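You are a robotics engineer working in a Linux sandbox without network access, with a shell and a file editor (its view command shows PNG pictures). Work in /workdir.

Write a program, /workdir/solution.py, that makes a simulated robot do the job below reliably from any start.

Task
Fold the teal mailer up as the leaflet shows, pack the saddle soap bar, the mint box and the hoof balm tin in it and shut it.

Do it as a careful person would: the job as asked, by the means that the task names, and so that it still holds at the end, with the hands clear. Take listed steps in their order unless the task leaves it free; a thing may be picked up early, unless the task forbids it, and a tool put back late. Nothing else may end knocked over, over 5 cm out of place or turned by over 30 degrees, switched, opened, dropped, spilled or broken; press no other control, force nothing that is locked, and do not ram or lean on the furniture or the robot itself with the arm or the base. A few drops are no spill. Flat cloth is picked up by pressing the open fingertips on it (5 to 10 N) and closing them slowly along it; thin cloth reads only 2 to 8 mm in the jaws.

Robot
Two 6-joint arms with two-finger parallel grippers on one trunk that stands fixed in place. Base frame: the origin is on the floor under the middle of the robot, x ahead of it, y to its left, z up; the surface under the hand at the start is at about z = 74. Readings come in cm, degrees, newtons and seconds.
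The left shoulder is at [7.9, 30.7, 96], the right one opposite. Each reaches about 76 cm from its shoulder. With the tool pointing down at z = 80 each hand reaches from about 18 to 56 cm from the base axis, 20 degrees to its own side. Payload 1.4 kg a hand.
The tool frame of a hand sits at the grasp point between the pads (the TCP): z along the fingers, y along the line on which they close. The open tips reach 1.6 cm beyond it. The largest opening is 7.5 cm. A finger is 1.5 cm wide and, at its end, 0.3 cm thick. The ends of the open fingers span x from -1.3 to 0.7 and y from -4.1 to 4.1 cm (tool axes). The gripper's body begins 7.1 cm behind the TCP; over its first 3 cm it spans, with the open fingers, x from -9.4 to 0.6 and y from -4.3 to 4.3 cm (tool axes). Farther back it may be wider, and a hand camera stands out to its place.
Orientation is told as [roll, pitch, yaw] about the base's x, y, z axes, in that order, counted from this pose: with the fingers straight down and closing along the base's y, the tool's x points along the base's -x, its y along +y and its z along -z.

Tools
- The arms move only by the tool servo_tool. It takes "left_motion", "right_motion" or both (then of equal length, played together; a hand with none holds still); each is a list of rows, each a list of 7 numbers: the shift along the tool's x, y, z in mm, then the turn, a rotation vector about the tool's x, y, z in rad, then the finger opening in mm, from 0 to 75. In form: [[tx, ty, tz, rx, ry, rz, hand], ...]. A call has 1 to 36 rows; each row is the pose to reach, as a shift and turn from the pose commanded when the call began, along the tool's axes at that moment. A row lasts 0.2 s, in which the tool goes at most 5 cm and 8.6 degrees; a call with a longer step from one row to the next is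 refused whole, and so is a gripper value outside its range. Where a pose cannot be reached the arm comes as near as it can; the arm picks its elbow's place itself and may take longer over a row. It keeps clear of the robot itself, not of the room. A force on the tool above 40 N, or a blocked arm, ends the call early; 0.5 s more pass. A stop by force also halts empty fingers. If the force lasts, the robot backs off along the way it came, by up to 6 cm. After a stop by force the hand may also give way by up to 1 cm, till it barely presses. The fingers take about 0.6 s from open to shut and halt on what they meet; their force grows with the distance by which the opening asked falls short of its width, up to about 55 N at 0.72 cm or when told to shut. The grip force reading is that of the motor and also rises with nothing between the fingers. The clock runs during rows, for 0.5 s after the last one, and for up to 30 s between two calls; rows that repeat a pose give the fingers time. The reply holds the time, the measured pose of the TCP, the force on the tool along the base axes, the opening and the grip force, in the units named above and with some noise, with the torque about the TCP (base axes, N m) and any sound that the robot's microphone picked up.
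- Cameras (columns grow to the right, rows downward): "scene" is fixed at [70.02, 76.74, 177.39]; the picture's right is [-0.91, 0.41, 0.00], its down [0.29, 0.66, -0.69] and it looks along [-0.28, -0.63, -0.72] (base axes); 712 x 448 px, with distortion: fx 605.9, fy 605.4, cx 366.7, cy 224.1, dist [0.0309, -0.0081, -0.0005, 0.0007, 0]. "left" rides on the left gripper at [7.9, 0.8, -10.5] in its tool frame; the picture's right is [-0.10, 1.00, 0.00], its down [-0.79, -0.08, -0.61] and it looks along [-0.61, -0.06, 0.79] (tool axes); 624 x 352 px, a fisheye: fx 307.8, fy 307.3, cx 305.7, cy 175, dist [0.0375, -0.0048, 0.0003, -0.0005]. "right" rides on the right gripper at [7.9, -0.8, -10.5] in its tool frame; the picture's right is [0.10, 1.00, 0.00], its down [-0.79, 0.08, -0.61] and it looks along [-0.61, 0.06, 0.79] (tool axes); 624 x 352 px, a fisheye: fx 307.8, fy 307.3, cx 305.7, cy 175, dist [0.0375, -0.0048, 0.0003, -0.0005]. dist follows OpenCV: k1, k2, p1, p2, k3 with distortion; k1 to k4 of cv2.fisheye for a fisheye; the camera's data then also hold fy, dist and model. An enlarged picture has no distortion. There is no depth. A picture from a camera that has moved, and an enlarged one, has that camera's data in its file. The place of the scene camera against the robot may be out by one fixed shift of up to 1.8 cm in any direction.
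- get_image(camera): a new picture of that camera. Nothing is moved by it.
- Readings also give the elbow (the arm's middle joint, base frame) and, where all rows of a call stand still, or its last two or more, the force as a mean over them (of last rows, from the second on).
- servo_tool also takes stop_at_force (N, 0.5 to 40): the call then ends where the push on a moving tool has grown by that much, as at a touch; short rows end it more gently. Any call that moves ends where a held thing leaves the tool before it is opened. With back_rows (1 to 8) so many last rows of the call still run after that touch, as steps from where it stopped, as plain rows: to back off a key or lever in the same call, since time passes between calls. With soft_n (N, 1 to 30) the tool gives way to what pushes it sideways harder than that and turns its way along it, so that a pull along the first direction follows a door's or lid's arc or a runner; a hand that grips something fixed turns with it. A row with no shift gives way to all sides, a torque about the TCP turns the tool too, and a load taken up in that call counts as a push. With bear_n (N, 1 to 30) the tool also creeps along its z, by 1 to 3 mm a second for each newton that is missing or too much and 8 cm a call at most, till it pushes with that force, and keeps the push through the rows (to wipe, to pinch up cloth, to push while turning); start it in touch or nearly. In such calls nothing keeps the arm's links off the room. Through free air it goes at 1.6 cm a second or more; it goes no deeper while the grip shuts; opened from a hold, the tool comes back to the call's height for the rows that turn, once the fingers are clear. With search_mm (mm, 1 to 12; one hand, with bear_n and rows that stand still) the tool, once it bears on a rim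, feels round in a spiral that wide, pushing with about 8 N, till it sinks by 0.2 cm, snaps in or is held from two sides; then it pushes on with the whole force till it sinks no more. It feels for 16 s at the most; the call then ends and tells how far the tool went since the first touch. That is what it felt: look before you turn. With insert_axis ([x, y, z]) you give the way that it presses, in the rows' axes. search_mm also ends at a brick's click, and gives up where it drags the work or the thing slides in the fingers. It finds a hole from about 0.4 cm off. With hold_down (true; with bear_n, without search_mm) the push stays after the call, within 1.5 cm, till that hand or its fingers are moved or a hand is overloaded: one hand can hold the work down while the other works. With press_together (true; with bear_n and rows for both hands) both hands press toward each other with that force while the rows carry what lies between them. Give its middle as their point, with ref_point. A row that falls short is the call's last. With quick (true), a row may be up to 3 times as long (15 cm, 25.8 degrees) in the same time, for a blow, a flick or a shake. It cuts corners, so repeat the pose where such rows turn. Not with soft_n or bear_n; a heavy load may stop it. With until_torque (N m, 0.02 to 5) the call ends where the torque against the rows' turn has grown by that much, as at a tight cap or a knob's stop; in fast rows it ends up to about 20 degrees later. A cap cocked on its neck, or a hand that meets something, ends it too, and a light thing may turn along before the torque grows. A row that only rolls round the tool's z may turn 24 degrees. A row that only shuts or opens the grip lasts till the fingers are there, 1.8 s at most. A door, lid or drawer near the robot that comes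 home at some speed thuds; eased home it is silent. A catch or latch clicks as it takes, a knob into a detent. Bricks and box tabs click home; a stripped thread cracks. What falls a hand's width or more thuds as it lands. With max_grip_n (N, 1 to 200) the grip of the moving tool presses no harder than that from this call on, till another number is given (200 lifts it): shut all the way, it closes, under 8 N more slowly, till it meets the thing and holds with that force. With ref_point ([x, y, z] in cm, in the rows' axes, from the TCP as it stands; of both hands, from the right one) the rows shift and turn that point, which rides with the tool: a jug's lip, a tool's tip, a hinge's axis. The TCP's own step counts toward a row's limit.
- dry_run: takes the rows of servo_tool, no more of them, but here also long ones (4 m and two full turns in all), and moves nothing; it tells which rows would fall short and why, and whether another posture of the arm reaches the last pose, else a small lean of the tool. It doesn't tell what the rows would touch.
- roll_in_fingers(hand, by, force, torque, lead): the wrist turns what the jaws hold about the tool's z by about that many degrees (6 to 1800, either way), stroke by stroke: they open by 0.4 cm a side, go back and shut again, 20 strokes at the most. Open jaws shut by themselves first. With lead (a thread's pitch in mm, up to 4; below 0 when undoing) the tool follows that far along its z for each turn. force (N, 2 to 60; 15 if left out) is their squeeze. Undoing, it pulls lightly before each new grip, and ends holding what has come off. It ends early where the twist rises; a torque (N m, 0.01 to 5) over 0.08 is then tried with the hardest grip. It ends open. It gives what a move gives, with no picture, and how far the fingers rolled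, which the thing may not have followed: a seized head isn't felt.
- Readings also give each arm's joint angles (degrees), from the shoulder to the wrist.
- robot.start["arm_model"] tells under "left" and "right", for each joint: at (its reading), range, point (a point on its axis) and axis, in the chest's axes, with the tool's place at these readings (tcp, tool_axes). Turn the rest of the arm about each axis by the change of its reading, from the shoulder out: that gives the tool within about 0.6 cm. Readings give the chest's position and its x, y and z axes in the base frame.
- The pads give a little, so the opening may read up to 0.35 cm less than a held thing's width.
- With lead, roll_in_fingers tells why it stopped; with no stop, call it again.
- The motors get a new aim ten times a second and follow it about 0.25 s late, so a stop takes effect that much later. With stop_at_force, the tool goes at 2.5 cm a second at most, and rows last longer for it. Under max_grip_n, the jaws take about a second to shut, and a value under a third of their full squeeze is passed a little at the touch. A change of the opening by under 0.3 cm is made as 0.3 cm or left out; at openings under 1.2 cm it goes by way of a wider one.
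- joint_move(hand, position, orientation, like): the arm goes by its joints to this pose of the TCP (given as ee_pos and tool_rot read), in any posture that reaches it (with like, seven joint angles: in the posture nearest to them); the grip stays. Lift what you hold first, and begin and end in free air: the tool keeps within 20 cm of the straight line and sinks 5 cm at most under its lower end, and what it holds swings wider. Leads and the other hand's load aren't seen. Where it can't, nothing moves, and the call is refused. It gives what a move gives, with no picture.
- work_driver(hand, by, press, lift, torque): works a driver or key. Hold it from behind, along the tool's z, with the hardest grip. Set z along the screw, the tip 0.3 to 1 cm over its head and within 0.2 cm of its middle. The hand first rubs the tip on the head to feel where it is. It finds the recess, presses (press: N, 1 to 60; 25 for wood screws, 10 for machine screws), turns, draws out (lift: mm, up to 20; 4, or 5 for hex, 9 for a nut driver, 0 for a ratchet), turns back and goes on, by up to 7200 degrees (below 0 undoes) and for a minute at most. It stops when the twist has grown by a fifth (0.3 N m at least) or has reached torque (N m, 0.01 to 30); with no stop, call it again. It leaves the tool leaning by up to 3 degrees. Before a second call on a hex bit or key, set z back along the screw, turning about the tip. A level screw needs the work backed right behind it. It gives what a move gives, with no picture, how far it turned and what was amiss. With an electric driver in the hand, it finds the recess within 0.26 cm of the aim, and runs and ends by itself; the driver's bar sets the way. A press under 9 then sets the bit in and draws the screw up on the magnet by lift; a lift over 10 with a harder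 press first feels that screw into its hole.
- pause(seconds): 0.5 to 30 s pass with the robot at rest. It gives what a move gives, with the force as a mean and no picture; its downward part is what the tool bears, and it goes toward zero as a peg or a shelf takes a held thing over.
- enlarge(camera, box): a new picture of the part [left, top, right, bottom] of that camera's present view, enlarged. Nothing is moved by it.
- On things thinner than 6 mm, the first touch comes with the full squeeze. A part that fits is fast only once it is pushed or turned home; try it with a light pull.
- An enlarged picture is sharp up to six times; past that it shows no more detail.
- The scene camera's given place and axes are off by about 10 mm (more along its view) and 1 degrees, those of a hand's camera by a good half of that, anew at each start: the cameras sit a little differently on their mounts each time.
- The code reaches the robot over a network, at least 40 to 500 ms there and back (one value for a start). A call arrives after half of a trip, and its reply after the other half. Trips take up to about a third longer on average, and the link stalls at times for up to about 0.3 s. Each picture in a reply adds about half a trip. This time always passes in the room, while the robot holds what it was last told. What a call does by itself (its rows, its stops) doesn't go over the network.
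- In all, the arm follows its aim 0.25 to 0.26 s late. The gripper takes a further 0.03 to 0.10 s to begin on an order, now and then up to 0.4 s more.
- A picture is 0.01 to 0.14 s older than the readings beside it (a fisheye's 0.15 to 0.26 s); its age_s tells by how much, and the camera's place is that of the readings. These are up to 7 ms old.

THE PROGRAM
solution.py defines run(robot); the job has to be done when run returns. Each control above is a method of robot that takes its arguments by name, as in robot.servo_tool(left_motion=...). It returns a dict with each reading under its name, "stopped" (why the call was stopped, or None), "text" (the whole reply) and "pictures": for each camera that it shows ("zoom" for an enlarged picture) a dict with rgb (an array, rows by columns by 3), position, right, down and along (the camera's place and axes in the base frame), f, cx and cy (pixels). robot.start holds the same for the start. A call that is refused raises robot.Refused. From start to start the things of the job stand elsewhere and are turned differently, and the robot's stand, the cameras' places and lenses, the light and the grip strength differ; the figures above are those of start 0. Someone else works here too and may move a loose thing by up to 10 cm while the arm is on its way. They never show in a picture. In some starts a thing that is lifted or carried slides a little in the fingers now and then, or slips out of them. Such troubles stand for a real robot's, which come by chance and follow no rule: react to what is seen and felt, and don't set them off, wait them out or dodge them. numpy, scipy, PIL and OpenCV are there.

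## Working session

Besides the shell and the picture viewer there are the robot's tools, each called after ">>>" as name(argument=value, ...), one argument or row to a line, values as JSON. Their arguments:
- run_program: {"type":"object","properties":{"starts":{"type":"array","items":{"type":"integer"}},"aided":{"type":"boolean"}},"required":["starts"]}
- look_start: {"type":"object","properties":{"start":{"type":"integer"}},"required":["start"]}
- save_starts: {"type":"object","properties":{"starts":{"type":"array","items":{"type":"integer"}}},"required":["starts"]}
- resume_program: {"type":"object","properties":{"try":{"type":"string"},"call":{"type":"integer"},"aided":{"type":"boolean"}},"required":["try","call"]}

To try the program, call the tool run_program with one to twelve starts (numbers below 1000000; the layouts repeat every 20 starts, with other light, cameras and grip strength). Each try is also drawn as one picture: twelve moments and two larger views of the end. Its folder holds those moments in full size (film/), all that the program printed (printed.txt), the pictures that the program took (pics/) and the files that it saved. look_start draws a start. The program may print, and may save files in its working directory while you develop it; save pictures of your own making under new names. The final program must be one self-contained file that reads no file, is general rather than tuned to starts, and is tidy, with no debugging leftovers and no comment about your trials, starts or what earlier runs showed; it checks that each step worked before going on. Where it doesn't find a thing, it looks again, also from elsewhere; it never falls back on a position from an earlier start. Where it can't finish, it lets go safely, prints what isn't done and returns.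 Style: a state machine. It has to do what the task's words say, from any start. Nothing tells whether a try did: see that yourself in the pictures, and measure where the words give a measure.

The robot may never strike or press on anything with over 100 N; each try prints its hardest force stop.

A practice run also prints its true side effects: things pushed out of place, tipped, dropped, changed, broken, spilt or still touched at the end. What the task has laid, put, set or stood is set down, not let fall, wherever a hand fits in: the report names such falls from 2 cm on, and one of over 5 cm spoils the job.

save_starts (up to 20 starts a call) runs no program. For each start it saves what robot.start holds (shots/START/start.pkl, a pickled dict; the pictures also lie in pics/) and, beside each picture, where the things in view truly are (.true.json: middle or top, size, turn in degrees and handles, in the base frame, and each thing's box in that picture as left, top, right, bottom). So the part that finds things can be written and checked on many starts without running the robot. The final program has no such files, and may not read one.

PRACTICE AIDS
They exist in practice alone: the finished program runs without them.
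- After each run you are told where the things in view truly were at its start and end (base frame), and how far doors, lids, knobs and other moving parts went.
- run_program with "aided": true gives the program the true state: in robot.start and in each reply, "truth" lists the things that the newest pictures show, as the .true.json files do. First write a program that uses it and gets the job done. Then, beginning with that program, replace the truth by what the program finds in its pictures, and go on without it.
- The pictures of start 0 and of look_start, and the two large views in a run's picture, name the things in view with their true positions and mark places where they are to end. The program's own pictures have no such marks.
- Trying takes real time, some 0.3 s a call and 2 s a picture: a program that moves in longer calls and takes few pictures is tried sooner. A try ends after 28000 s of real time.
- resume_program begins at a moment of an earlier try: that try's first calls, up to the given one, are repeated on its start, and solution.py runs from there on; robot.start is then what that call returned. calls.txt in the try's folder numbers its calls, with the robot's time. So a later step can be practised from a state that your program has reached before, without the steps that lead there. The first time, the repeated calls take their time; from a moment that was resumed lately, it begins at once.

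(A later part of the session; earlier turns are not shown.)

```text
truly, at the start (base frame, cm): teal mailer middle [29.5, 11.4, 74.1], turned -124.0 degrees; saddle soap bar middle [51.0, 24.5, 74.9], turned 101.0 degrees; teal mailer inside top [29.8, 11.2, 74.3], turned -124.0 degrees; mint box middle [41.8, 37.1, 74.8], turned -127.0 degrees; hoof balm tin middle [41.0, -31.8, 74.9], turned 4.0 degrees; teal mailer left front ear middle [29.0, 25.3, 74.1], turned to -0.0 degrees (shut 90.0, open 0.0); teal mailer right back ear middle [29.9, -2.5, 74.1], turned to 0.0 degrees (shut 90.0, open 0.0); teal mailer right outer wall middle [22.5, 1.0, 74.1], turned to -0.0 degrees (shut 90.0, open 0.0); teal mailer right wall top middle [20.5, -1.9, 74.1], turned to -0.0 degrees (shut 90.0, open 0.0); teal mailer left outer wall middle [36.4, 21.8, 74.1], turned to -0.0 degrees (shut 90.0, open 0.0); teal mailer right inner wall middle [18.6, -4.7, 74.1], turned to -0.0 degrees (shut 90.0, open 0.0); teal mailer left wall top middle [38.4, 24.7, 74.1], turned to -0.0 degrees (shut 90.0, open 0.0); teal mailer right lid wing middle [37.2, -6.5, 74.1], turned to 0.0 degrees (shut 90.0, open 0.0); teal mailer left inner wall middle [40.3, 27.5, 74.1], turned to -0.0 degrees (shut 90.0, open 0.0); teal mailer back wall middle [36.4, 6.7, 74.1], turned to -0.0 degrees (shut 90.0, open 0.0); teal mailer front wall middle [22.6, 16.0, 74.1], turned to 0.0 degrees (shut 90.0, open 0.0)
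truly, at the end (base frame, cm): teal mailer left wall top middle [36.8, 3.8, 80.5], turned to 79.5 degrees (shut 90.0, open 0.0); teal mailer right wall top middle [38.2, -14.2, 80.5], turned to 80.5 degrees (shut 90.0, open 0.0); teal mailer left outer wall middle [36.7, 4.1, 77.3], turned to 89.6 degrees (shut 90.0, open 0.0); teal mailer left inner wall middle [36.8, 3.4, 77.5], turned to 99.7 degrees (shut 90.0, open 0.0); teal mailer right lid wing middle [38.3, -13.4, 77.9], turned to 89.1 degrees (shut 90.0, open 0.0); teal mailer right outer wall middle [38.2, -14.5, 77.3], turned to 89.6 degrees (shut 90.0, open 0.0); teal mailer right inner wall middle [38.2, -13.8, 77.5], turned to 98.8 degrees (shut 90.0, open 0.0); teal mailer lid middle [37.5, -5.2, 80.2], turned to 91.4 degrees (shut 90.0, open 0.0); teal mailer front wall middle [32.3, -5.6, 77.3], turned to 89.2 degrees (shut 90.0, open 0.0); mailer leaflet middle [66.7, 2.9, 87.3], turned -92.0 degrees
truly, parts that move: teal mailer left front ear turns from 90 (shut) to 0 (open) degrees: -0 at the start, -48.3 to 172 on the way, 89.5 at the end; teal mailer right back ear turns from 90 (shut) to 0 (open) degrees: 0 at the start, -62.2 to 149.9 on the way, 89.5 at the end; teal mailer right outer wall turns from 90 (shut) to 0 (open) degrees: -0 at the start, -0 to 90.5 on the way, 89.6 at the end; teal mailer right wall top turns from 90 (shut) to 0 (open) degrees: -0 at the start, -0 to 99 on the way, 80.5 at the end; teal mailer left outer wall turns from 90 (shut) to 0 (open) degrees: -0 at the start, -0 to 90.5 on the way, 89.6 at the end; teal mailer right inner wall turns from 90 (shut) to 0 (open) degrees: -0 at the start, -0 to 103.6 on the way, 98.8 at the end; teal mailer left wall top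 turns from 90 (shut) to 0 (open) degrees: -0 at the start, -0 to 99.5 on the way, 79.5 at the end; teal mailer right lid wing turns from 90 (shut) to 0 (open) degrees: 0 at the start, 0 to 167.6 on the way, 89.1 at the end

start 38: the program ran to its end; ended at 1283 s after 461 calls; force stops 0; side effects: none; picture: runs/109_start38/film.png
truly, at the start (base frame, cm): teal mailer middle [33.8, -4.7, 74.1], turned -107.0 degrees; saddle soap bar middle [42.0, 40.4, 74.9], turned -2.0 degrees; teal mailer inside top [34.2, -4.8, 74.3], turned -107.0 degrees; mint box middle [47.9, 28.2, 74.8], turned 167.0 degrees; hoof balm tin middle [42.9, -27.9, 74.9], turned 173.0 degrees; teal mailer front wall middle [25.9, -2.3, 74.1], turned to 0.0 degrees (shut 90.0, open 0.0); teal mailer back wall middle [41.8, -7.0, 74.1], turned to -0.0 degrees (shut 90.0, open 0.0); teal mailer right outer wall middle [30.2, -16.6, 74.1], turned to -0.0 degrees (shut 90.0, open 0.0); teal mailer right front ear middle [22.8, -13.1, 74.1], turned to -0.0 degrees (shut 90.0, open 0.0); teal mailer right back ear middle [38.4, -17.8, 74.1], turned to 0.0 degrees (shut 90.0, open 0.0); teal mailer left front ear middle [29.3, 8.5, 74.1], turned to -0.0 degrees (shut 90.0, open 0.0); teal mailer right wall top middle [29.2, -20.0, 74.1], turned to -0.0 degrees (shut 90.0, open 0.0); teal mailer left inner wall middle [39.4, 13.9, 74.1], turned to -0.0 degrees (shut 90.0, open 0.0); teal mailer left wall top middle [38.4, 10.7, 74.1], turned to -0.0 degrees (shut 90.0, open 0.0); teal mailer left outer wall middle [37.4, 7.3, 74.1], turned to -0.0 degrees (shut 90.0, open 0.0); teal mailer right inner wall middle [28.3, -23.2, 74.1], turned to -0.0 degrees (shut 90.0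, open 0.0)
truly, at the end (base frame, cm): teal mailer middle [40.2, -0.7, 74.1], turned -94.0 degrees; saddle soap bar middle [41.1, 4.3, 75.2], turned -6.0 degrees; mint box middle [41.1, 0.0, 75.1], turned 174.0 degrees; teal mailer left wall top middle [40.8, 8.3, 80.5], turned to 80.4 degrees (shut 90.0, open 0.0); teal mailer right wall top middle [39.6, -9.7, 80.5], turned to 81.6 degrees (shut 90.0, open 0.0); teal mailer left lid wing middle [40.4, 7.6, 79.3], turned to 88.8 degrees (shut 90.0, open 0.0); teal mailer right lid wing middle [39.3, -8.9, 79.3], turned to 89.7 degrees (shut 90.0, open 0.0); teal mailer left outer wall middle [40.8, 8.7, 77.3], turned to 89.6 degrees (shut 90.0, open 0.0); teal mailer right outer wall middle [39.5, -10.0, 77.3], turned to 89.6 degrees (shut 90.0, open 0.0); teal mailer lid middle [40.3, -0.7, 81.6], turned to 75.9 degrees (shut 90.0, open 0.0); teal mailer tuck flap middle [35.4, -0.4, 79.9], turned to 100.9 degrees (shut 90.0, open 0.0); teal mailer front wall middle [35.0, -0.3, 77.3], turned to 89.3 degrees (shut 90.0, open 0.0); mailer leaflet middle [73.7, -9.1, 87.3], turned -87.0 degrees
truly, parts that move: teal mailer front wall turns from 90 (shut) to 0 (open) degrees: 0 at the start, 0 to 152.2 on the way, 89.3 at the end; teal mailer back wall turns from 90 (shut) to 0 (open) degrees: -0 at the start, -0.1 to 158.6 on the way, 91.2 at the end; teal mailer right outer wall turns from 90 (shut) to 0 (open) degrees: -0 at the start, -0 to 90.4 on the way, 89.6 at the end; teal mailer right front ear turns from 90 (shut) to 0 (open) degrees: -0 at the start, -48.2 to 172 on the way, 89.5 at the end; teal mailer right back ear turns from 90 (shut) to 0 (open) degrees: 0 at the start, -69.8 to 151.8 on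 the way, 89.5 at the end; teal mailer left front ear turns from 90 (shut) to 0 (open) degrees: -0 at the start, -48.2 to 172 on the way, 89.5 at the end; teal mailer right wall top turns from 90 (shut) to 0 (open) degrees: -0 at the start, -0 to 99.3 on the way, 81.6 at the end; teal mailer left inner wall turns from 90 (shut) to 0 (open) degrees: -0 at the start, -0 to 106.9 on the way, 98.9 at the end

start 39: the program ran to its end; ended at 1383 s after 526 calls; force stops 1, the hardest at 40 N; side effects: none; picture: runs/109_start39/film.png
truly, at the start (base frame, cm): teal mailer middle [31.1, -5.0, 74.1], turned -55.0 degrees; saddle soap bar middle [44.6, 19.3, 74.9], turned 72.0 degrees; teal mailer inside top [31.5, -4.8, 74.3], turned -55.0 degrees; mint box middle [59.2, 32.8, 74.8], turned 110.0 degrees; hoof balm tin middle [45.3, -36.8, 74.9], turned 26.0 degrees; teal mailer front wall middle [24.4, -9.8, 74.1], turned to 0.0 degrees (shut 90.0, open 0.0); teal mailer right front ear middle [31.0, -18.9, 74.1], turned to -0.0 degrees (shut 90.0, open 0.0); teal mailer right outer wall middle [38.4, -15.2, 74.1], turned to -0.0 degrees (shut 90.0, open 0.0); teal mailer right wall top middle [40.4, -18.0, 74.1], turned to -0.0 degrees (shut 90.0, open 0.0); teal mailer right back ear middle [44.3, -9.5, 74.1], turned to 0.0 degrees (shut 90.0, open 0.0); teal mailer back wall middle [37.9, -0.2, 74.1], turned to -0.0 degrees (shut 90.0, open 0.0); teal mailer right inner wall middle [42.4, -20.8, 74.1], turned to -0.0 degrees (shut 90.0, open 0.0); teal mailer left front ear middle [18.0, -0.6, 74.1], turned to -0.0 degrees (shut 90.0, open 0.0); teal mailer left outer wall middle [23.9, 5.2, 74.1], turned to -0.0 degrees (shut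 90.0, open 0.0); teal mailer left back ear middle [31.3, 8.9, 74.1], turned to 0.0 degrees (shut 90.0, open 0.0); teal mailer right lid wing middle [50.6, -4.1, 74.1], turned to 0.0 degrees (shut 90.0, open 0.0)
truly, at the end (base frame, cm): teal mailer right wall top middle [39.2, -9.2, 80.4], turned to 94.2 degrees (shut 90.0, open 0.0); teal mailer left wall top middle [39.3, 8.8, 80.5], turned to 82.8 degrees (shut 90.0, open 0.0); teal mailer right lid wing middle [39.4, -8.4, 77.9], turned to 89.1 degrees (shut 90.0, open 0.0); teal mailer left lid wing middle [39.4, 8.0, 77.9], turned to 89.1 degrees (shut 90.0, open 0.0); teal mailer right outer wall middle [39.2, -9.6, 77.3], turned to 89.6 degrees (shut 90.0, open 0.0); teal mailer left outer wall middle [39.3, 9.1, 77.3], turned to 89.6 degrees (shut 90.0, open 0.0); teal mailer left inner wall middle [39.3, 8.4, 77.5], turned to 96.5 degrees (shut 90.0, open 0.0); teal mailer right inner wall middle [39.2, -8.8, 77.3], turned to 85.1 degrees (shut 90.0, open 0.0); teal mailer lid middle [39.3, -0.2, 80.2], turned to 91.4 degrees (shut 90.0, open 0.0); teal mailer front wall middle [34.1, -0.2, 77.3], turned to 89.2 degrees (shut 90.0, open 0.0); teal mailer back wall middle [44.4, -0.2, 77.3], turned to 91.2 degrees (shut 90.0, open 0.0); mailer leaflet middle [74.5, -7.3, 87.3], turned -94.0 degrees
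truly, parts that move: teal mailer front wall turns from 90 (shut) to 0 (open) degrees: 0 at the start, 0 to 145.5 on the way, 89.2 at the end; teal mailer right front ear turns from 90 (shut) to 0 (open) degrees: -0 at the start, -25 to 169.4 on the way, 89.5 at the end; teal mailer right outer wall turns from 90 (shut) to 0 (open) degrees: -0 at the start, -0 to 90.6 on the way, 89.6 at the end; teal mailer right wall top turns from 90 (shut) to 0 (open) degrees: -0 at the start, -0 to 98.6 on the way, 94.2 at the end; teal mailer right back ear turns from 90 (shut) to 0 (open) degrees: 0 at the start, -66.1 to 155.2 on the way, 89.5 at the end; teal mailer back wall turns from 90 (shut) to 0 (open) degrees: -0 at the start, -0.1 to 157.5 on the way, 91.2 at the end; teal mailer right inner wall turns from 90 (shut) to 0 (open) degrees: -0 at the start, -0 to 108.5 on the way, 85.1 at the end; teal mailer left front ear turns from 90 (shut) to 0 (open) degrees: -0 at the start, -25 to 172 on the way, 89.5 at the end
```

```bash
cd /workdir; wc -l src/*.py; ls runs | tail -20
```

```text
  178 src/a_base.py
  503 src/b_model.py
  159 src/c_rig.py
  473 src/d_moves.py
  126 src/e_items.py
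  513 src/f_job.py
 1952 total
104_start4
104_start6
104_start8
104_start9
105_start8
106_start8
107_start8
108_start3
109_start20
109_start23
109_start24
109_start27
109_start28
109_start30
109_start33
109_start34
109_start35
109_start36
109_start38
109_start39
```

```bash
cd /workdir; cat src/f_job.py
```

```text
# ---------------------------------------------------------------- the job

LOOK = Pose(vec(14, -4, 17), tool(55, (-28, 18)), 7.5)
ASIDE = Pose(vec(25, -4, 16), tool(35, (-20, 10)), 7.5)
SURVEY = [Pose(vec(*tip), tool(yaw, lean), 7.5) for tip, yaw, lean in (
    ((22, -9, 22), 0, (0, 0)), ((30, -4, 21), -65, (8, 8)), ((24, 3, 20), -10, (0, 14)),
    ((17, -5, 21), 70, (-8, 0)), ((15, -6, 15), 30, (-25, 0)))]
CLOSE_VIEWS = [Pose(vec(*tip), tool(yaw, lean), 7.5) for tip, yaw, lean in (
    ((16, 0, 7), 20, (10, 0)), ((8, -9, 8), 0, (0, 28)), ((3, -2, 8), -45, (0, 5)), ((6, 5, 10), 0, (0, 22)),
    ((5, 0, 8), 0, (-30, 0)), ((6, -5, 9), 45, (-18, 18)), ((8, 0, 8), 80, (-40, 0)), ((10, 3, 10), 60, (0, 0)))]

# Outlines on one side of the mailer: what has to lie on the table, and what the card and the hands take up
# in front of the leaflet.
FOOTING = [(10, -6), (10, 6), (2, -9.5)]
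FLAT_OUTLINE = [(0, 28), (7, 27.6), (14, 19.5), (19, 14)]
LEAD_OUTLINE = [(25, 21), (29, 18), (31, 14)]
WORK_OUTLINE = [(0, 20), (12, 21), (25, 21), (33, 17), (39, 3)]

# Boxes (middle X, Y, half width, half depth) that the card sweeps, or in which the fingers pass low over the table.
BLANK_ZONES = [(0, 0, 22.6, 5.4), (0, 4.8, 13.7, 16.3), (0, 24, 7.8, 3.2)]
SHOVEL_ZONE = (18, 14.5, 5.5, 7.5)
WORK_ZONES = [(0, 0.5, 31, 6.5), (0, 15, 14.5, 28.5)]

SHUT = {'lid': 90, 'tuck': 90, 'left wing': 90, 'right wing': 90}
TRIES = 4
LEAST_AGREEMENT = 0.55


def outline(mailer, points, sides=(-1, 1)):
    return mailer.world([(side * x, y, 0) for side in sides for x, y in points])


class Plan:
    """The place for the first creases, which need the most room, the place for all the rest,
    and the hand that leads the first creases."""

    def __init__(self, ground):
        self.ground = ground
        grid = [SQUARE.but({'x': x, 'y': y, 'yaw': yaw})
                for x in np.arange(29.5, 42) for y in np.arange(-8, 9, 2) for yaw in (-95, -90, -85)]
        self.first, self.lead = min(((mailer, hand) for hand in ('right', 'left') for mailer in grid), key=self.flat_cost)
        self.work = min(grid, key=lambda mailer: self.cost(mailer, outline(mailer, WORK_OUTLINE), 1.2))

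    def cost(self, mailer, reach, x_spread):
        lack = (np.maximum(-on_map(self.ground.room, reach), 0).max()
                + np.maximum(0.5 - on_map(self.ground.table, outline(mailer, FOOTING)), 0).max())
        return (4 * lack + ((mailer['x'] - SQUARE['x']) / x_spread) ** 2
                + (mailer['y'] / 5) ** 2 + ((mailer['yaw'] + 90) / 4) ** 2)

    def flat_cost(self, choice):
        mailer, hand = choice
        reach = np.vstack([outline(mailer, FLAT_OUTLINE), outline(mailer, LEAD_OUTLINE, [SIDE[hand]])])
        return self.cost(mailer, reach, 6)

    def clearance(self, points, blank):
        """How far points lie from where the card and the fingers have yet to pass; blank is the mailer while flat."""
        zones = [(self.work, zone) for zone in WORK_ZONES]
        if blank:
            zones.append((self.first, vec(SIDE[self.lead], 1, 1, 1) * SHOVEL_ZONE))
            zones += [(blank.toward(self.first, part), zone) for part in (0.25, 0.5, 0.75, 1) for zone in BLANK_ZONES]
        beyond = np.array([np.abs(mailer.local(points)[..., :2] - zone[:2]) - zone[2:] for mailer, zone in zones])
        return (np.linalg.norm(np.maximum(beyond, 0), axis=-1) + np.minimum(beyond.max(-1), 0)).min(0)

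    def parking_place(self, item, spot, others, blank, farthest):
        """The nearest place for this thing that is out of the way, handy and clear of the others (item, spot)."""
        hand, points = hand_for(spot.centre), MAP_POINTS.reshape(-1, 3)
        reach = np.linalg.norm((points - arm_base(SIDE[hand]))[:, :2], axis=1)
        handy = (reach > 28) & (reach < farthest) & (SIDE[hand] * points[:, 1] < -10) & (points[:, 0] > 26)
        points, reach = points[handy], reach[handy]
        covered = footprint(item, points, bearing(hand, points))
        clear, inside = self.clearance(covered, blank).min(-1), on_map(self.ground.table, covered).min(-1)
        lacks = [(2 - clear) / 2, 5 * (1.2 - clear), (4 - inside) / 4, 5 * (0.5 - inside), 32 - reach, 30 - points[:, 0]]
        for other, (centre, heading, _) in others:
            apart = beside_item(other, vec(*centre[:2], heading)[None], covered.reshape(1, -1, 3)[..., :2])
            apart = apart.reshape(len(points), -1).min(-1)
            lacks += [(4 - apart) / 2, 10 * (2.2 - apart)]
        cost = 10 * np.maximum(lacks, 0).sum(0) + np.linalg.norm(points - spot.centre, axis=1) + np.abs(reach - 40) / 2
        return points[cost.argmin()]


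class Job(Moves):
    """A state machine: after each step it looks, and the next state follows from what it then finds undone."""

    def __init__(self, robot):
        super().__init__(Rig(robot), None)
        self.carrier = Carrier(self.rig)
        self.sessions, self.calibrated, self.lost = [], False, False
        self.ground = self.plan = self.lead = self.tin_hand = None
        self.spots, self.packed, self.locked = {}, set(), set()
        self.tries = Counter()

    def run(self):
        while state := self.next_state():
            self.tries[state] += 1
            if self.tries[state] > TRIES * (3 if state[0] in ('shift', 'look') else 1):
                print('Not done:', ' '.join(state).replace('_', ' '), 'and what follows it.')
                return
            self.attempt(state)

    def attempt(self, state):
        try:
            getattr(self, state[0])(*state[1:])
        except (Setback, self.rig.robot.Refused) as setback:
            print(' '.join(state), '-', setback)
            self.recover()

    def next_state(self):
        mailer = self.mailer
        if mailer is None:
            return ('survey',)
        if self.lost:
            return ('look',)
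        ears = {hand: min(mailer[f'{hand} front ear'], mailer[f'{hand} back ear']) for hand in HANDS}
        begun, flat = max(ears.values()) > 40, self.flat()
        if len(self.packed) == len(ITEMS) and self.opening() < 60:
            return None if self.opening() < 4 else ('press',) if self.opening() < 31 else ('close',)
        for item in ITEMS:
            if not self.locked and self.in_the_way(item):
                return 'park', item.name
        if not mailer.near(self.plan.first if flat else self.plan.work, 2.2, 4.5):
            return ('shift',)
        if not self.calibrated:
            return ('calibrate',)
        if flat:
            return ('crease',)
        for wall in ('back', 'front'):
            if not begun and mailer[wall] < 80 - 4 * self.tries[wall + '_wall',]:
                return (wall + '_wall',)
        for hand in (OTHER[self.lead], self.lead):
            if ears[hand] < 78 and mailer[f'{hand} outer'] < 70:
                return 'ears', hand
        for hand in (self.lead, OTHER[self.lead]):
            if not self.rolled(hand):
                return 'side', hand
            if hand not in self.locked:
                return 'lock', hand
        for item in ITEMS:
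            if item.name not in self.packed:
                return 'pack', item.name
        if mailer['tuck'] < 58 and min(mailer[f'{hand} wing'] for hand in HANDS) < 40:
            return ('tuck',)
        for hand in HANDS:
            if mailer[f'{hand} wing'] < 87 - self.tries['wing', hand]:
                return 'wing', hand
        for hand in HANDS:
            if mailer[f'{hand} wing'] > 94 + 2 * self.tries['square_wing', hand]:
                return 'square_wing', hand
        return ('close',)

    def rolled(self, hand):
        return self.mailer[f'{hand} outer'] > 80 and self.mailer[f'{hand} top'] + self.mailer[f'{hand} inner'] > 165

    def flat(self):
        """The mailer, as long as its front and back creases are not broken."""
        if min(self.mailer['back'] - 22, self.mailer['front'] - 7) < 0:
            return self.mailer

    def in_the_way(self, item):
        spot = self.spots.get(item.name)
        return spot and self.plan.clearance(footprint(item, spot.centre, spot.heading), self.flat()).min() < 0.5

    # ------------------------------------------------------------ looking

    def both(self, pose, mailer=None, **options):
        self.rig.move({hand: arm.sweep(self.placed(hand, pose, mailer or self.stand()))
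                       for hand, arm in self.rig.hands.items()}, speed=3.5, turn=7, **options)

    def stand(self):
        """The frame for looking and waiting: the mailer's, as far as that is safe for the hands."""
        return SQUARE.but({'x': np.clip(self.mailer['x'], 34, 41), 'y': np.clip(self.mailer['y'], -8, 8)})

    def look(self, expected=None):
        """Finds the mailer anew, starting from the creases' expected angles; if need be, from elsewhere too."""
        self.mailer, self.lost, views = self.mailer.but(expected or {}), True, []
        for pose in (LOOK, SURVEY[0], SURVEY[3]):
            self.both(pose, rest=5)
            views += [self.rig.view(hand) for hand in HANDS]
            mailer, agreement = self.measure(views, self.mailer)
            if agreement < LEAST_AGREEMENT:
                mailer, agreement = self.measure(views, search_near(views, self.mailer))
            if agreement >= LEAST_AGREEMENT:
                self.mailer, self.lost = mailer, False
                return
        raise Setback('the mailer is not to be made out')

    def measure(self, views, expected):
        fixed = [name for hand in self.locked for name in side_creases(hand)]
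        return estimate(views, expected, [name for name in CREASES if name not in fixed])

    def in_box(self, points):
        return np.all(np.abs(self.mailer.local(points)[..., :2]) < (8, 4.6), -1)

    def find(self, item, views, boxed=False):
        if boxed:
            return find_item(item, views, self.in_box, CARD)
        return find_item(item, views, lambda points: on_map(self.ground.table, points) > 0)

    def fit_arms(self, blank, views):
        """Adds these views of the flat blank to the arms' calibration; gives the blank's true place."""
        sessions = self.sessions + [(blank, [view for view in views if fit_camera(view, blank) > 50])]
        for _ in range(2):
            if min(sum(view.hand == hand for view in sessions[-1][1]) for hand in HANDS) < 2:
                raise Setback('too few pictures show the blank')
            blanks, misfits = calibrate(self.rig.hands, sessions)
            good = iter(misfits < 3)
            sessions = [(blank, [view for view in views if next(good)]) for blank, (_, views) in zip(blanks, sessions)]
            if misfits.max() < 3:
                break
        self.sessions = sessions
        self.rig.wait()
        for view in views:
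            arm = self.rig.hands[view.hand]
            view.eye, view.axes = arm.camera(view.q + arm.deviation(view.q, view.lead))
        for arm in self.rig.hands.values():
            arm.recalibrated(self.rig.reply)
        return blanks[-1]

    def survey(self):
        views = []
        for pose in SURVEY:
            self.both(pose, SQUARE, rest=5)
            views += [self.rig.view(hand) for hand in HANDS]
        blank = search_blank(views)
        if blank is None:
            raise Setback('no flat mailer is in sight')
        self.mailer = self.fit_arms(blank, views)
        self.ground = Ground(views, self.mailer)
        self.plan = Plan(self.ground)
        self.lead = self.plan.lead
        self.spots = {item.name: spot for item in ITEMS if (spot := self.find(item, views))}

    def calibrate(self):
        views, stand = [], self.stand().but({'x': max(self.mailer['x'], 36)})
        self.both(ASIDE)
        for hand, arm in self.rig.hands.items():
            for pose in [self.placed(hand, pose, stand) for pose in CLOSE_VIEWS] + [self.placed(hand, LOOK, self.stand())]:
                if arm.ease(pose) > 0:
                    self.rig.move({hand: [pose]}, speed=3, turn=6, rest=5)
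                    views.append(self.rig.view(hand))
            self.go(hand, ASIDE, speed=3.5)
        self.mailer = self.fit_arms(self.mailer, views)
        self.calibrated = True
        self.look()

    def recover(self):
        """Lets go and backs out the way that the fingers came; the mailer has then to be found anew."""
        self.lost = self.mailer is not None
        for _ in range(3):
            try:
                return self.back_out()
            except (Setback, self.rig.robot.Refused) as setback:
                print('backing out -', setback)

    def back_out(self):
        rig, paths = self.rig, {}
        if rig.adrift:
            rig.regain()
        if rig.laden:
            self.carrier.put_aside(rig.laden)
        for hand, arm in rig.hands.items():
            held = rig.at(hand).gap
            free = Pose(arm.pose.tip, arm.pose.R, min(held + 2, 7.5) if held > 0.1 else 0)
            away = [free._replace(tip=free.tip - back * free.R[:, 2] + rise * EZ) for back, rise in ((8, 1), (5, 1), (0, 5))]
            low = free.tip[2] < TABLE + 18
            paths[hand] = [free._replace(gap=arm.pose.gap), free, free, max(away, key=lambda pose: min(arm.ease(pose), 0)) if low else free]
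        rig.move(paths, speed=1.5)

    # ------------------------------------------------------------ folding

    def shift(self):
        mailer, goal = self.mailer, self.plan.first if self.flat() else self.plan.work
        if mailer['front'] > 60:
            self.rig.move({OTHER[self.lead]: [self.placed(OTHER[self.lead], ASIDE, self.stand())]})
            self.drag_by_wall(self.lead, goal)
        else:
            self.drag(goal, [(12.5, 0), (19, 0)] + ([(11, 8), (10.5, 17)] if mailer['back'] < 12 else []))
        self.look()

    def crease(self):
        """Breaks the front and the back crease, from under the lid."""
        lead, other = self.lead, OTHER[self.lead]
        cramped = np.clip((34.5 - self.mailer['x']) / 5, 0, 1)
        self.go(lead, Pose(vec(20, 10, 12), tool(10, (-15, 12)), 3.5))
        self.hold(other, 7, 15.5, 21, 3 + 12 * sind(self.mailer['back']), (-33, 8), 0.2)
        if self.mailer[f'{lead} wing'] < 8:
            self.scoop_wing(lead)
        self.slide_under_lid(lead)
        if self.where(lead)[0] > 7.8:
            raise Setback('the finger did not get under the lid')
        self.let_go(other, 3)
        self.hold(other, 2, -7.4, 22, 2.5, (-30 + 12 * cramped, -12 * cramped))
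        self.tip_base(lead)
        self.let_go(other, 4)
        self.hold(other, 6.5, 0.3, 23, 3, (-35, 10 - 5 * cramped))
        self.raise_back_wall(lead)
        self.let_go(other, 8)
        self.go(lead, Pose(vec(21, 8, 12), tool(20, (-45, 10)), 7.5))
        self.look({'front': 18, 'back': 42, f'{lead} wing': 14})

    def back_wall(self):
        lead, other = self.lead, OTHER[self.lead]
        self.go(lead, Pose(vec(23, 5, 14), tool(50, (-48, 5)), 7.5))
        self.hold(other, 5.5, -1.5, 22, 4, (-38, 12))
        self.bend_back_wall(lead, 11 + 4 * self.tries['back_wall',])
        self.let_go(other, 8)
        self.look({'back': 87, 'lid': -38, 'left back ear': -34, 'right back ear': -34})

    def front_wall(self):
        lead, other = self.lead, OTHER[self.lead]
        self.go(lead, Pose(vec(17, -10, 10), tool(85, (-38, 8))))
        self.hold(other, 5.5, 1.8, 22, 5)
        self.bend_front_wall(lead, 8 + 4 * self.tries['front_wall',])
        self.let_go(other, 10)
        self.look({'front': 87, 'left front ear': -14, 'right front ear': -14})

    def ears(self, hand):
        other, due = OTHER[hand], [wall for wall in ('front', 'back') if self.mailer[f'{hand} {wall} ear'] < 78]
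        self.go(hand, Pose(vec(22, -2, 11), tool(10, (-48, 0))))
        self.clasp(other)
        self.mailer = self.mailer.but({'front': 90})
        for wall in due:
            self.fold_ear(hand, wall)
        self.go(hand, Pose(vec(22, 0, 12), tool(30, (-40, 0))))
        self.unclasp(other)
        self.look({'front': 84, 'back': min(self.mailer['back'], 72), **{f'{hand} {wall} ear': 93 for wall in due}})

    def side(self, hand):
        other, clicks = OTHER[hand], self.rig.clicks
        self.go(hand, Pose(vec(22, -1, 11), tool(10, (-48, 10))))
        self.clasp(other)
        if self.mailer['back'] < 84:
            self.right_back_wall(hand)
        self.raise_side(hand)
        if not self.roll_side(hand):
            raise Setback('the inner wall did not roll over')
        self.unclasp(other)
        self.go(other, Pose(vec(22, -3, 14), tool(0, (-25, 15)), 5))
        self.lock_side(hand)
        if self.rig.clicks > clicks:
            self.locked.add(hand)
        self.unclasp(hand)
        self.look({'front': 88, 'back': 88, **{f'{hand} {part}': 90 for part in ('outer', 'top', 'inner', 'front ear', 'back ear')}})

    def lock(self, hand):
        clicks = self.rig.clicks
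        self.go(OTHER[hand], ASIDE)
        self.press_ridge(hand)
        if self.rig.clicks > clicks or self.tries['lock', hand] > 1:
            self.locked.add(hand)
        self.look()

    def tuck(self):
        """One hand holds the lid upright while the other folds the tuck flap and the wing on its side."""
        holder = min(HANDS, key=lambda hand: (self.mailer[f'{hand} wing'] > 40, SIDE[hand] * (self.mailer['y'] + 1.5) < 0))
        other = OTHER[holder]
        self.go(holder, Pose(vec(24, 3, 15), tool(45, (-45, 0)), 7.5))
        self.clasp(other, force=12, height=3, opening=4)
        self.clasp_lid(holder)
        self.unclasp(other)
        self.go(other, Pose(vec(12, 1, 24), tool(80, (-45, 12)), 4.5))
        self.fold_tuck(other, 117 + 7 * self.tries['tuck',])
        self.go(other, Pose(vec(16, 1, 21), tool(50, (-55, 10))))
        if self.mailer[f'{other} wing'] < 84:
            self.go(other, Pose(vec(20, 7, 16), tool(10, (-65, 10))))
            self.fold_wing(other, 0.7, 156)
        self.stand_lid(holder)
        self.unclasp(holder)
        self.look({'lid': -4, 'tuck': 74, f'{other} wing': 92})

    def wing(self, hand):
        other = OTHER[hand]
        self.go(hand, Pose(vec(24, 7, 15), tool(30, (-60, 10))))
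        self.clasp(other, force=14, height=3, opening=4)
        self.fold_wing(hand, 2.2, 170)
        self.unclasp(other)
        self.look({f'{hand} wing': 88})

    def square_wing(self, hand):
        self.go(OTHER[hand], ASIDE)
        self.ease_wing(hand)
        self.look({f'{hand} wing': 89})

    def over_lid(self):
        """Brings the nearer hand over the lid and the other one aside."""
        hand = 'right' if self.mailer['y'] < 1.5 else 'left'
        self.go(OTHER[hand], ASIDE)
        self.go(hand, Pose(vec(14, 0, 23), tool(70, (-40, 10)), 6))
        return hand

    def close(self):
        hand = self.over_lid()
        self.take_lid(hand)
        self.lower_lid(hand)
        self.press_lid(hand, 12)
        self.look(SHUT)

    def press(self):
        hand = self.over_lid()
        self.go(hand, self.pressing_lid(self.opening() + 25, 0))
        self.go(hand, self.pressing_lid(self.opening(), 2), speed=0.8)
        self.press_lid(hand, 12 + 3 * self.tries['press',])
        self.look(SHUT)

    # ------------------------------------------------------------ packing

    def search(self, item):
        """Looks for a thing from one place after another, till it is seen well."""
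        views = []
        for pose in SURVEY[:4]:
            self.both(pose, SQUARE, rest=5)
            views += [self.rig.view(hand) for hand in HANDS]
            spot = self.find(item, views)
            if spot and spot.fit > 0.6:
                break
        if not spot:
            raise Setback(f'the {item.name} is not in sight')
        return spot

    def parking_place(self, item, spot, farthest):
        others = [(other, self.spots[other.name]) for other in ITEMS if other != item and other.name in self.spots]
        return self.plan.parking_place(item, spot, others, self.flat(), farthest)

    def look_closely(self, item, grasp, spot, tolerance):
        """Whether the hand's camera finds the thing where the grasp expects it; and both, set right."""
        found = self.find(item, [self.rig.view(grasp.hand)])
        if not found:
            return False, grasp, None
        turn = wrap(found.heading - grasp.heading, 180) if item.length > item.width else 0
        agreed = np.linalg.norm(found.centre - spot.centre) < tolerance and abs(turn) < 12
        return agreed, grasp._replace(heading=grasp.heading + turn), found

    def pick(self, item, leans=LEANS):
        """Finds the thing, brings it within reach if need be, and takes it once a close look agrees."""
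        spot, searches = self.spots.pop(item.name, None), 0
        self.both(ASIDE)
        for _ in range(6):
            spot, searches = spot or self.search(item), searches + (not spot)
            grasp = self.carrier.plan_grasp(item, spot, self.mailer, leans)
            if grasp is None:
                spot = self.carrier.fetch(item, spot, self.parking_place(item, spot, 44), self.mailer)
                spot = self.carrier.plan_grasp(item, spot, self.mailer, leans) and spot
                continue
            self.carrier.hover(grasp, spot)
            agreed, grasp, near = self.look_closely(item, grasp, spot, 2.0)
            if not agreed and (near or searches < 2):
                spot = near
                continue
            spot = near or spot
            self.carrier.reach_round(grasp, spot)
            agreed, grasp, nearer = self.look_closely(item, grasp, spot, 1.2)
            spot = nearer or spot
            if agreed or not nearer:        # from so low down the sheen may hide its colour; the grip will tell
                self.carrier.take(item, grasp, spot)
                return grasp, spot
            self.carrier.back_off(grasp.hand)
        raise Setback(f'the {item.name} could not be taken')

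    def park(self, name):
        item = next(item for item in ITEMS if item.name == name)
        grasp, spot = self.pick(item)
        goal = self.parking_place(item, spot, 49 + min(grasp.lean, 15) / 3)
        grasp = grasp._replace(heading=bearing(grasp.hand, goal))
        self.carrier.travel(grasp.hand, over(goal, *grasp[1:], GRIP_HEIGHT + 3, 0), 0)
        self.carrier.set_down(item, grasp, goal)
        self.spots[name] = self.find(item, [self.rig.view(grasp.hand)]) or self.search(item)
        self.rig.move({grasp.hand: [over(goal, *grasp[1:], 14, 7.5)]}, speed=3.5)

    def pack(self, name):
        """The boxes go in side by side against the back wall, and the tin beside them, on the side that it comes from."""
        item = next(item for item in ITEMS if item.name == name)
        tin = item.length == item.width
        if not self.tin_hand:
            self.tin_hand = hand_for((self.spots.get(ITEMS[-1].name) or self.search(ITEMS[-1])).centre)
        side = SIDE[self.tin_hand]
        if self.tries['pack', name] > 1 and self.check_packed(item, self.tin_hand):
            return
        if tin:
            self.make_room(self.tin_hand)
        grasp, _ = self.pick(item, LEANS[:2] if tin else LEANS)
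        hand, mailer = grasp.hand, self.mailer
        grasp = grasp._replace(heading=mailer['yaw'] + 90 + 90 * side * tin)
        slot, beside = mailer.world(side * item.slot * EX), mailer.world(vec(19 * SIDE[hand], -1, 0))
        self.carrier.travel(hand, over(beside, *grasp[1:], GRIP_HEIGHT + 2, 0), 0)
        self.carrier.check_hold(item, hand)
        self.rig.move({hand: [over(place, *grasp[1:], GRIP_HEIGHT + HEIGHT + 1.8, 0) for place in (beside, slot)]}, rest=4)
        self.carrier.set_down(item, grasp, slot, CARD, mailer.R @ (-0.8 * side * EX if tin else 1.1 * EY))
        self.check_packed(item, hand)

    def check_packed(self, item, hand):
        """Looks into the box from above, and then at the mailer."""
        self.go(OTHER[hand], ASIDE)
        self.go(hand, Pose(vec(2, -1.5, 15), tool(0, (0, 8)), 7.5), rest=4)
        if self.find(item, [self.rig.view(hand)], True):
            self.packed.add(item.name)
        self.look()
        return item.name in self.packed

    def make_room(self, hand):
        """Opens the fingers between the side wall and the boxes, which slides these together and away from it."""
        def pose(z, inner, outer):
            return Pose(vec((inner + outer) / 2, 1.1, z), tool(0, (0, 15)), outer - inner)

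        self.go(OTHER[hand], ASIDE)
        self.go(hand, pose(10, 4.9, 6.1))
        self.go(hand, pose(1, 4.9, 6.1), speed=1.5, rest=1)
        self.go(hand, pose(1, 2.2, 7), speed=0.3, rest=2)
        self.go(hand, pose(1, 3, 6.6), pose(11, 3, 6.6), speed=1.5)


def run(robot):
    Job(robot).run()
```

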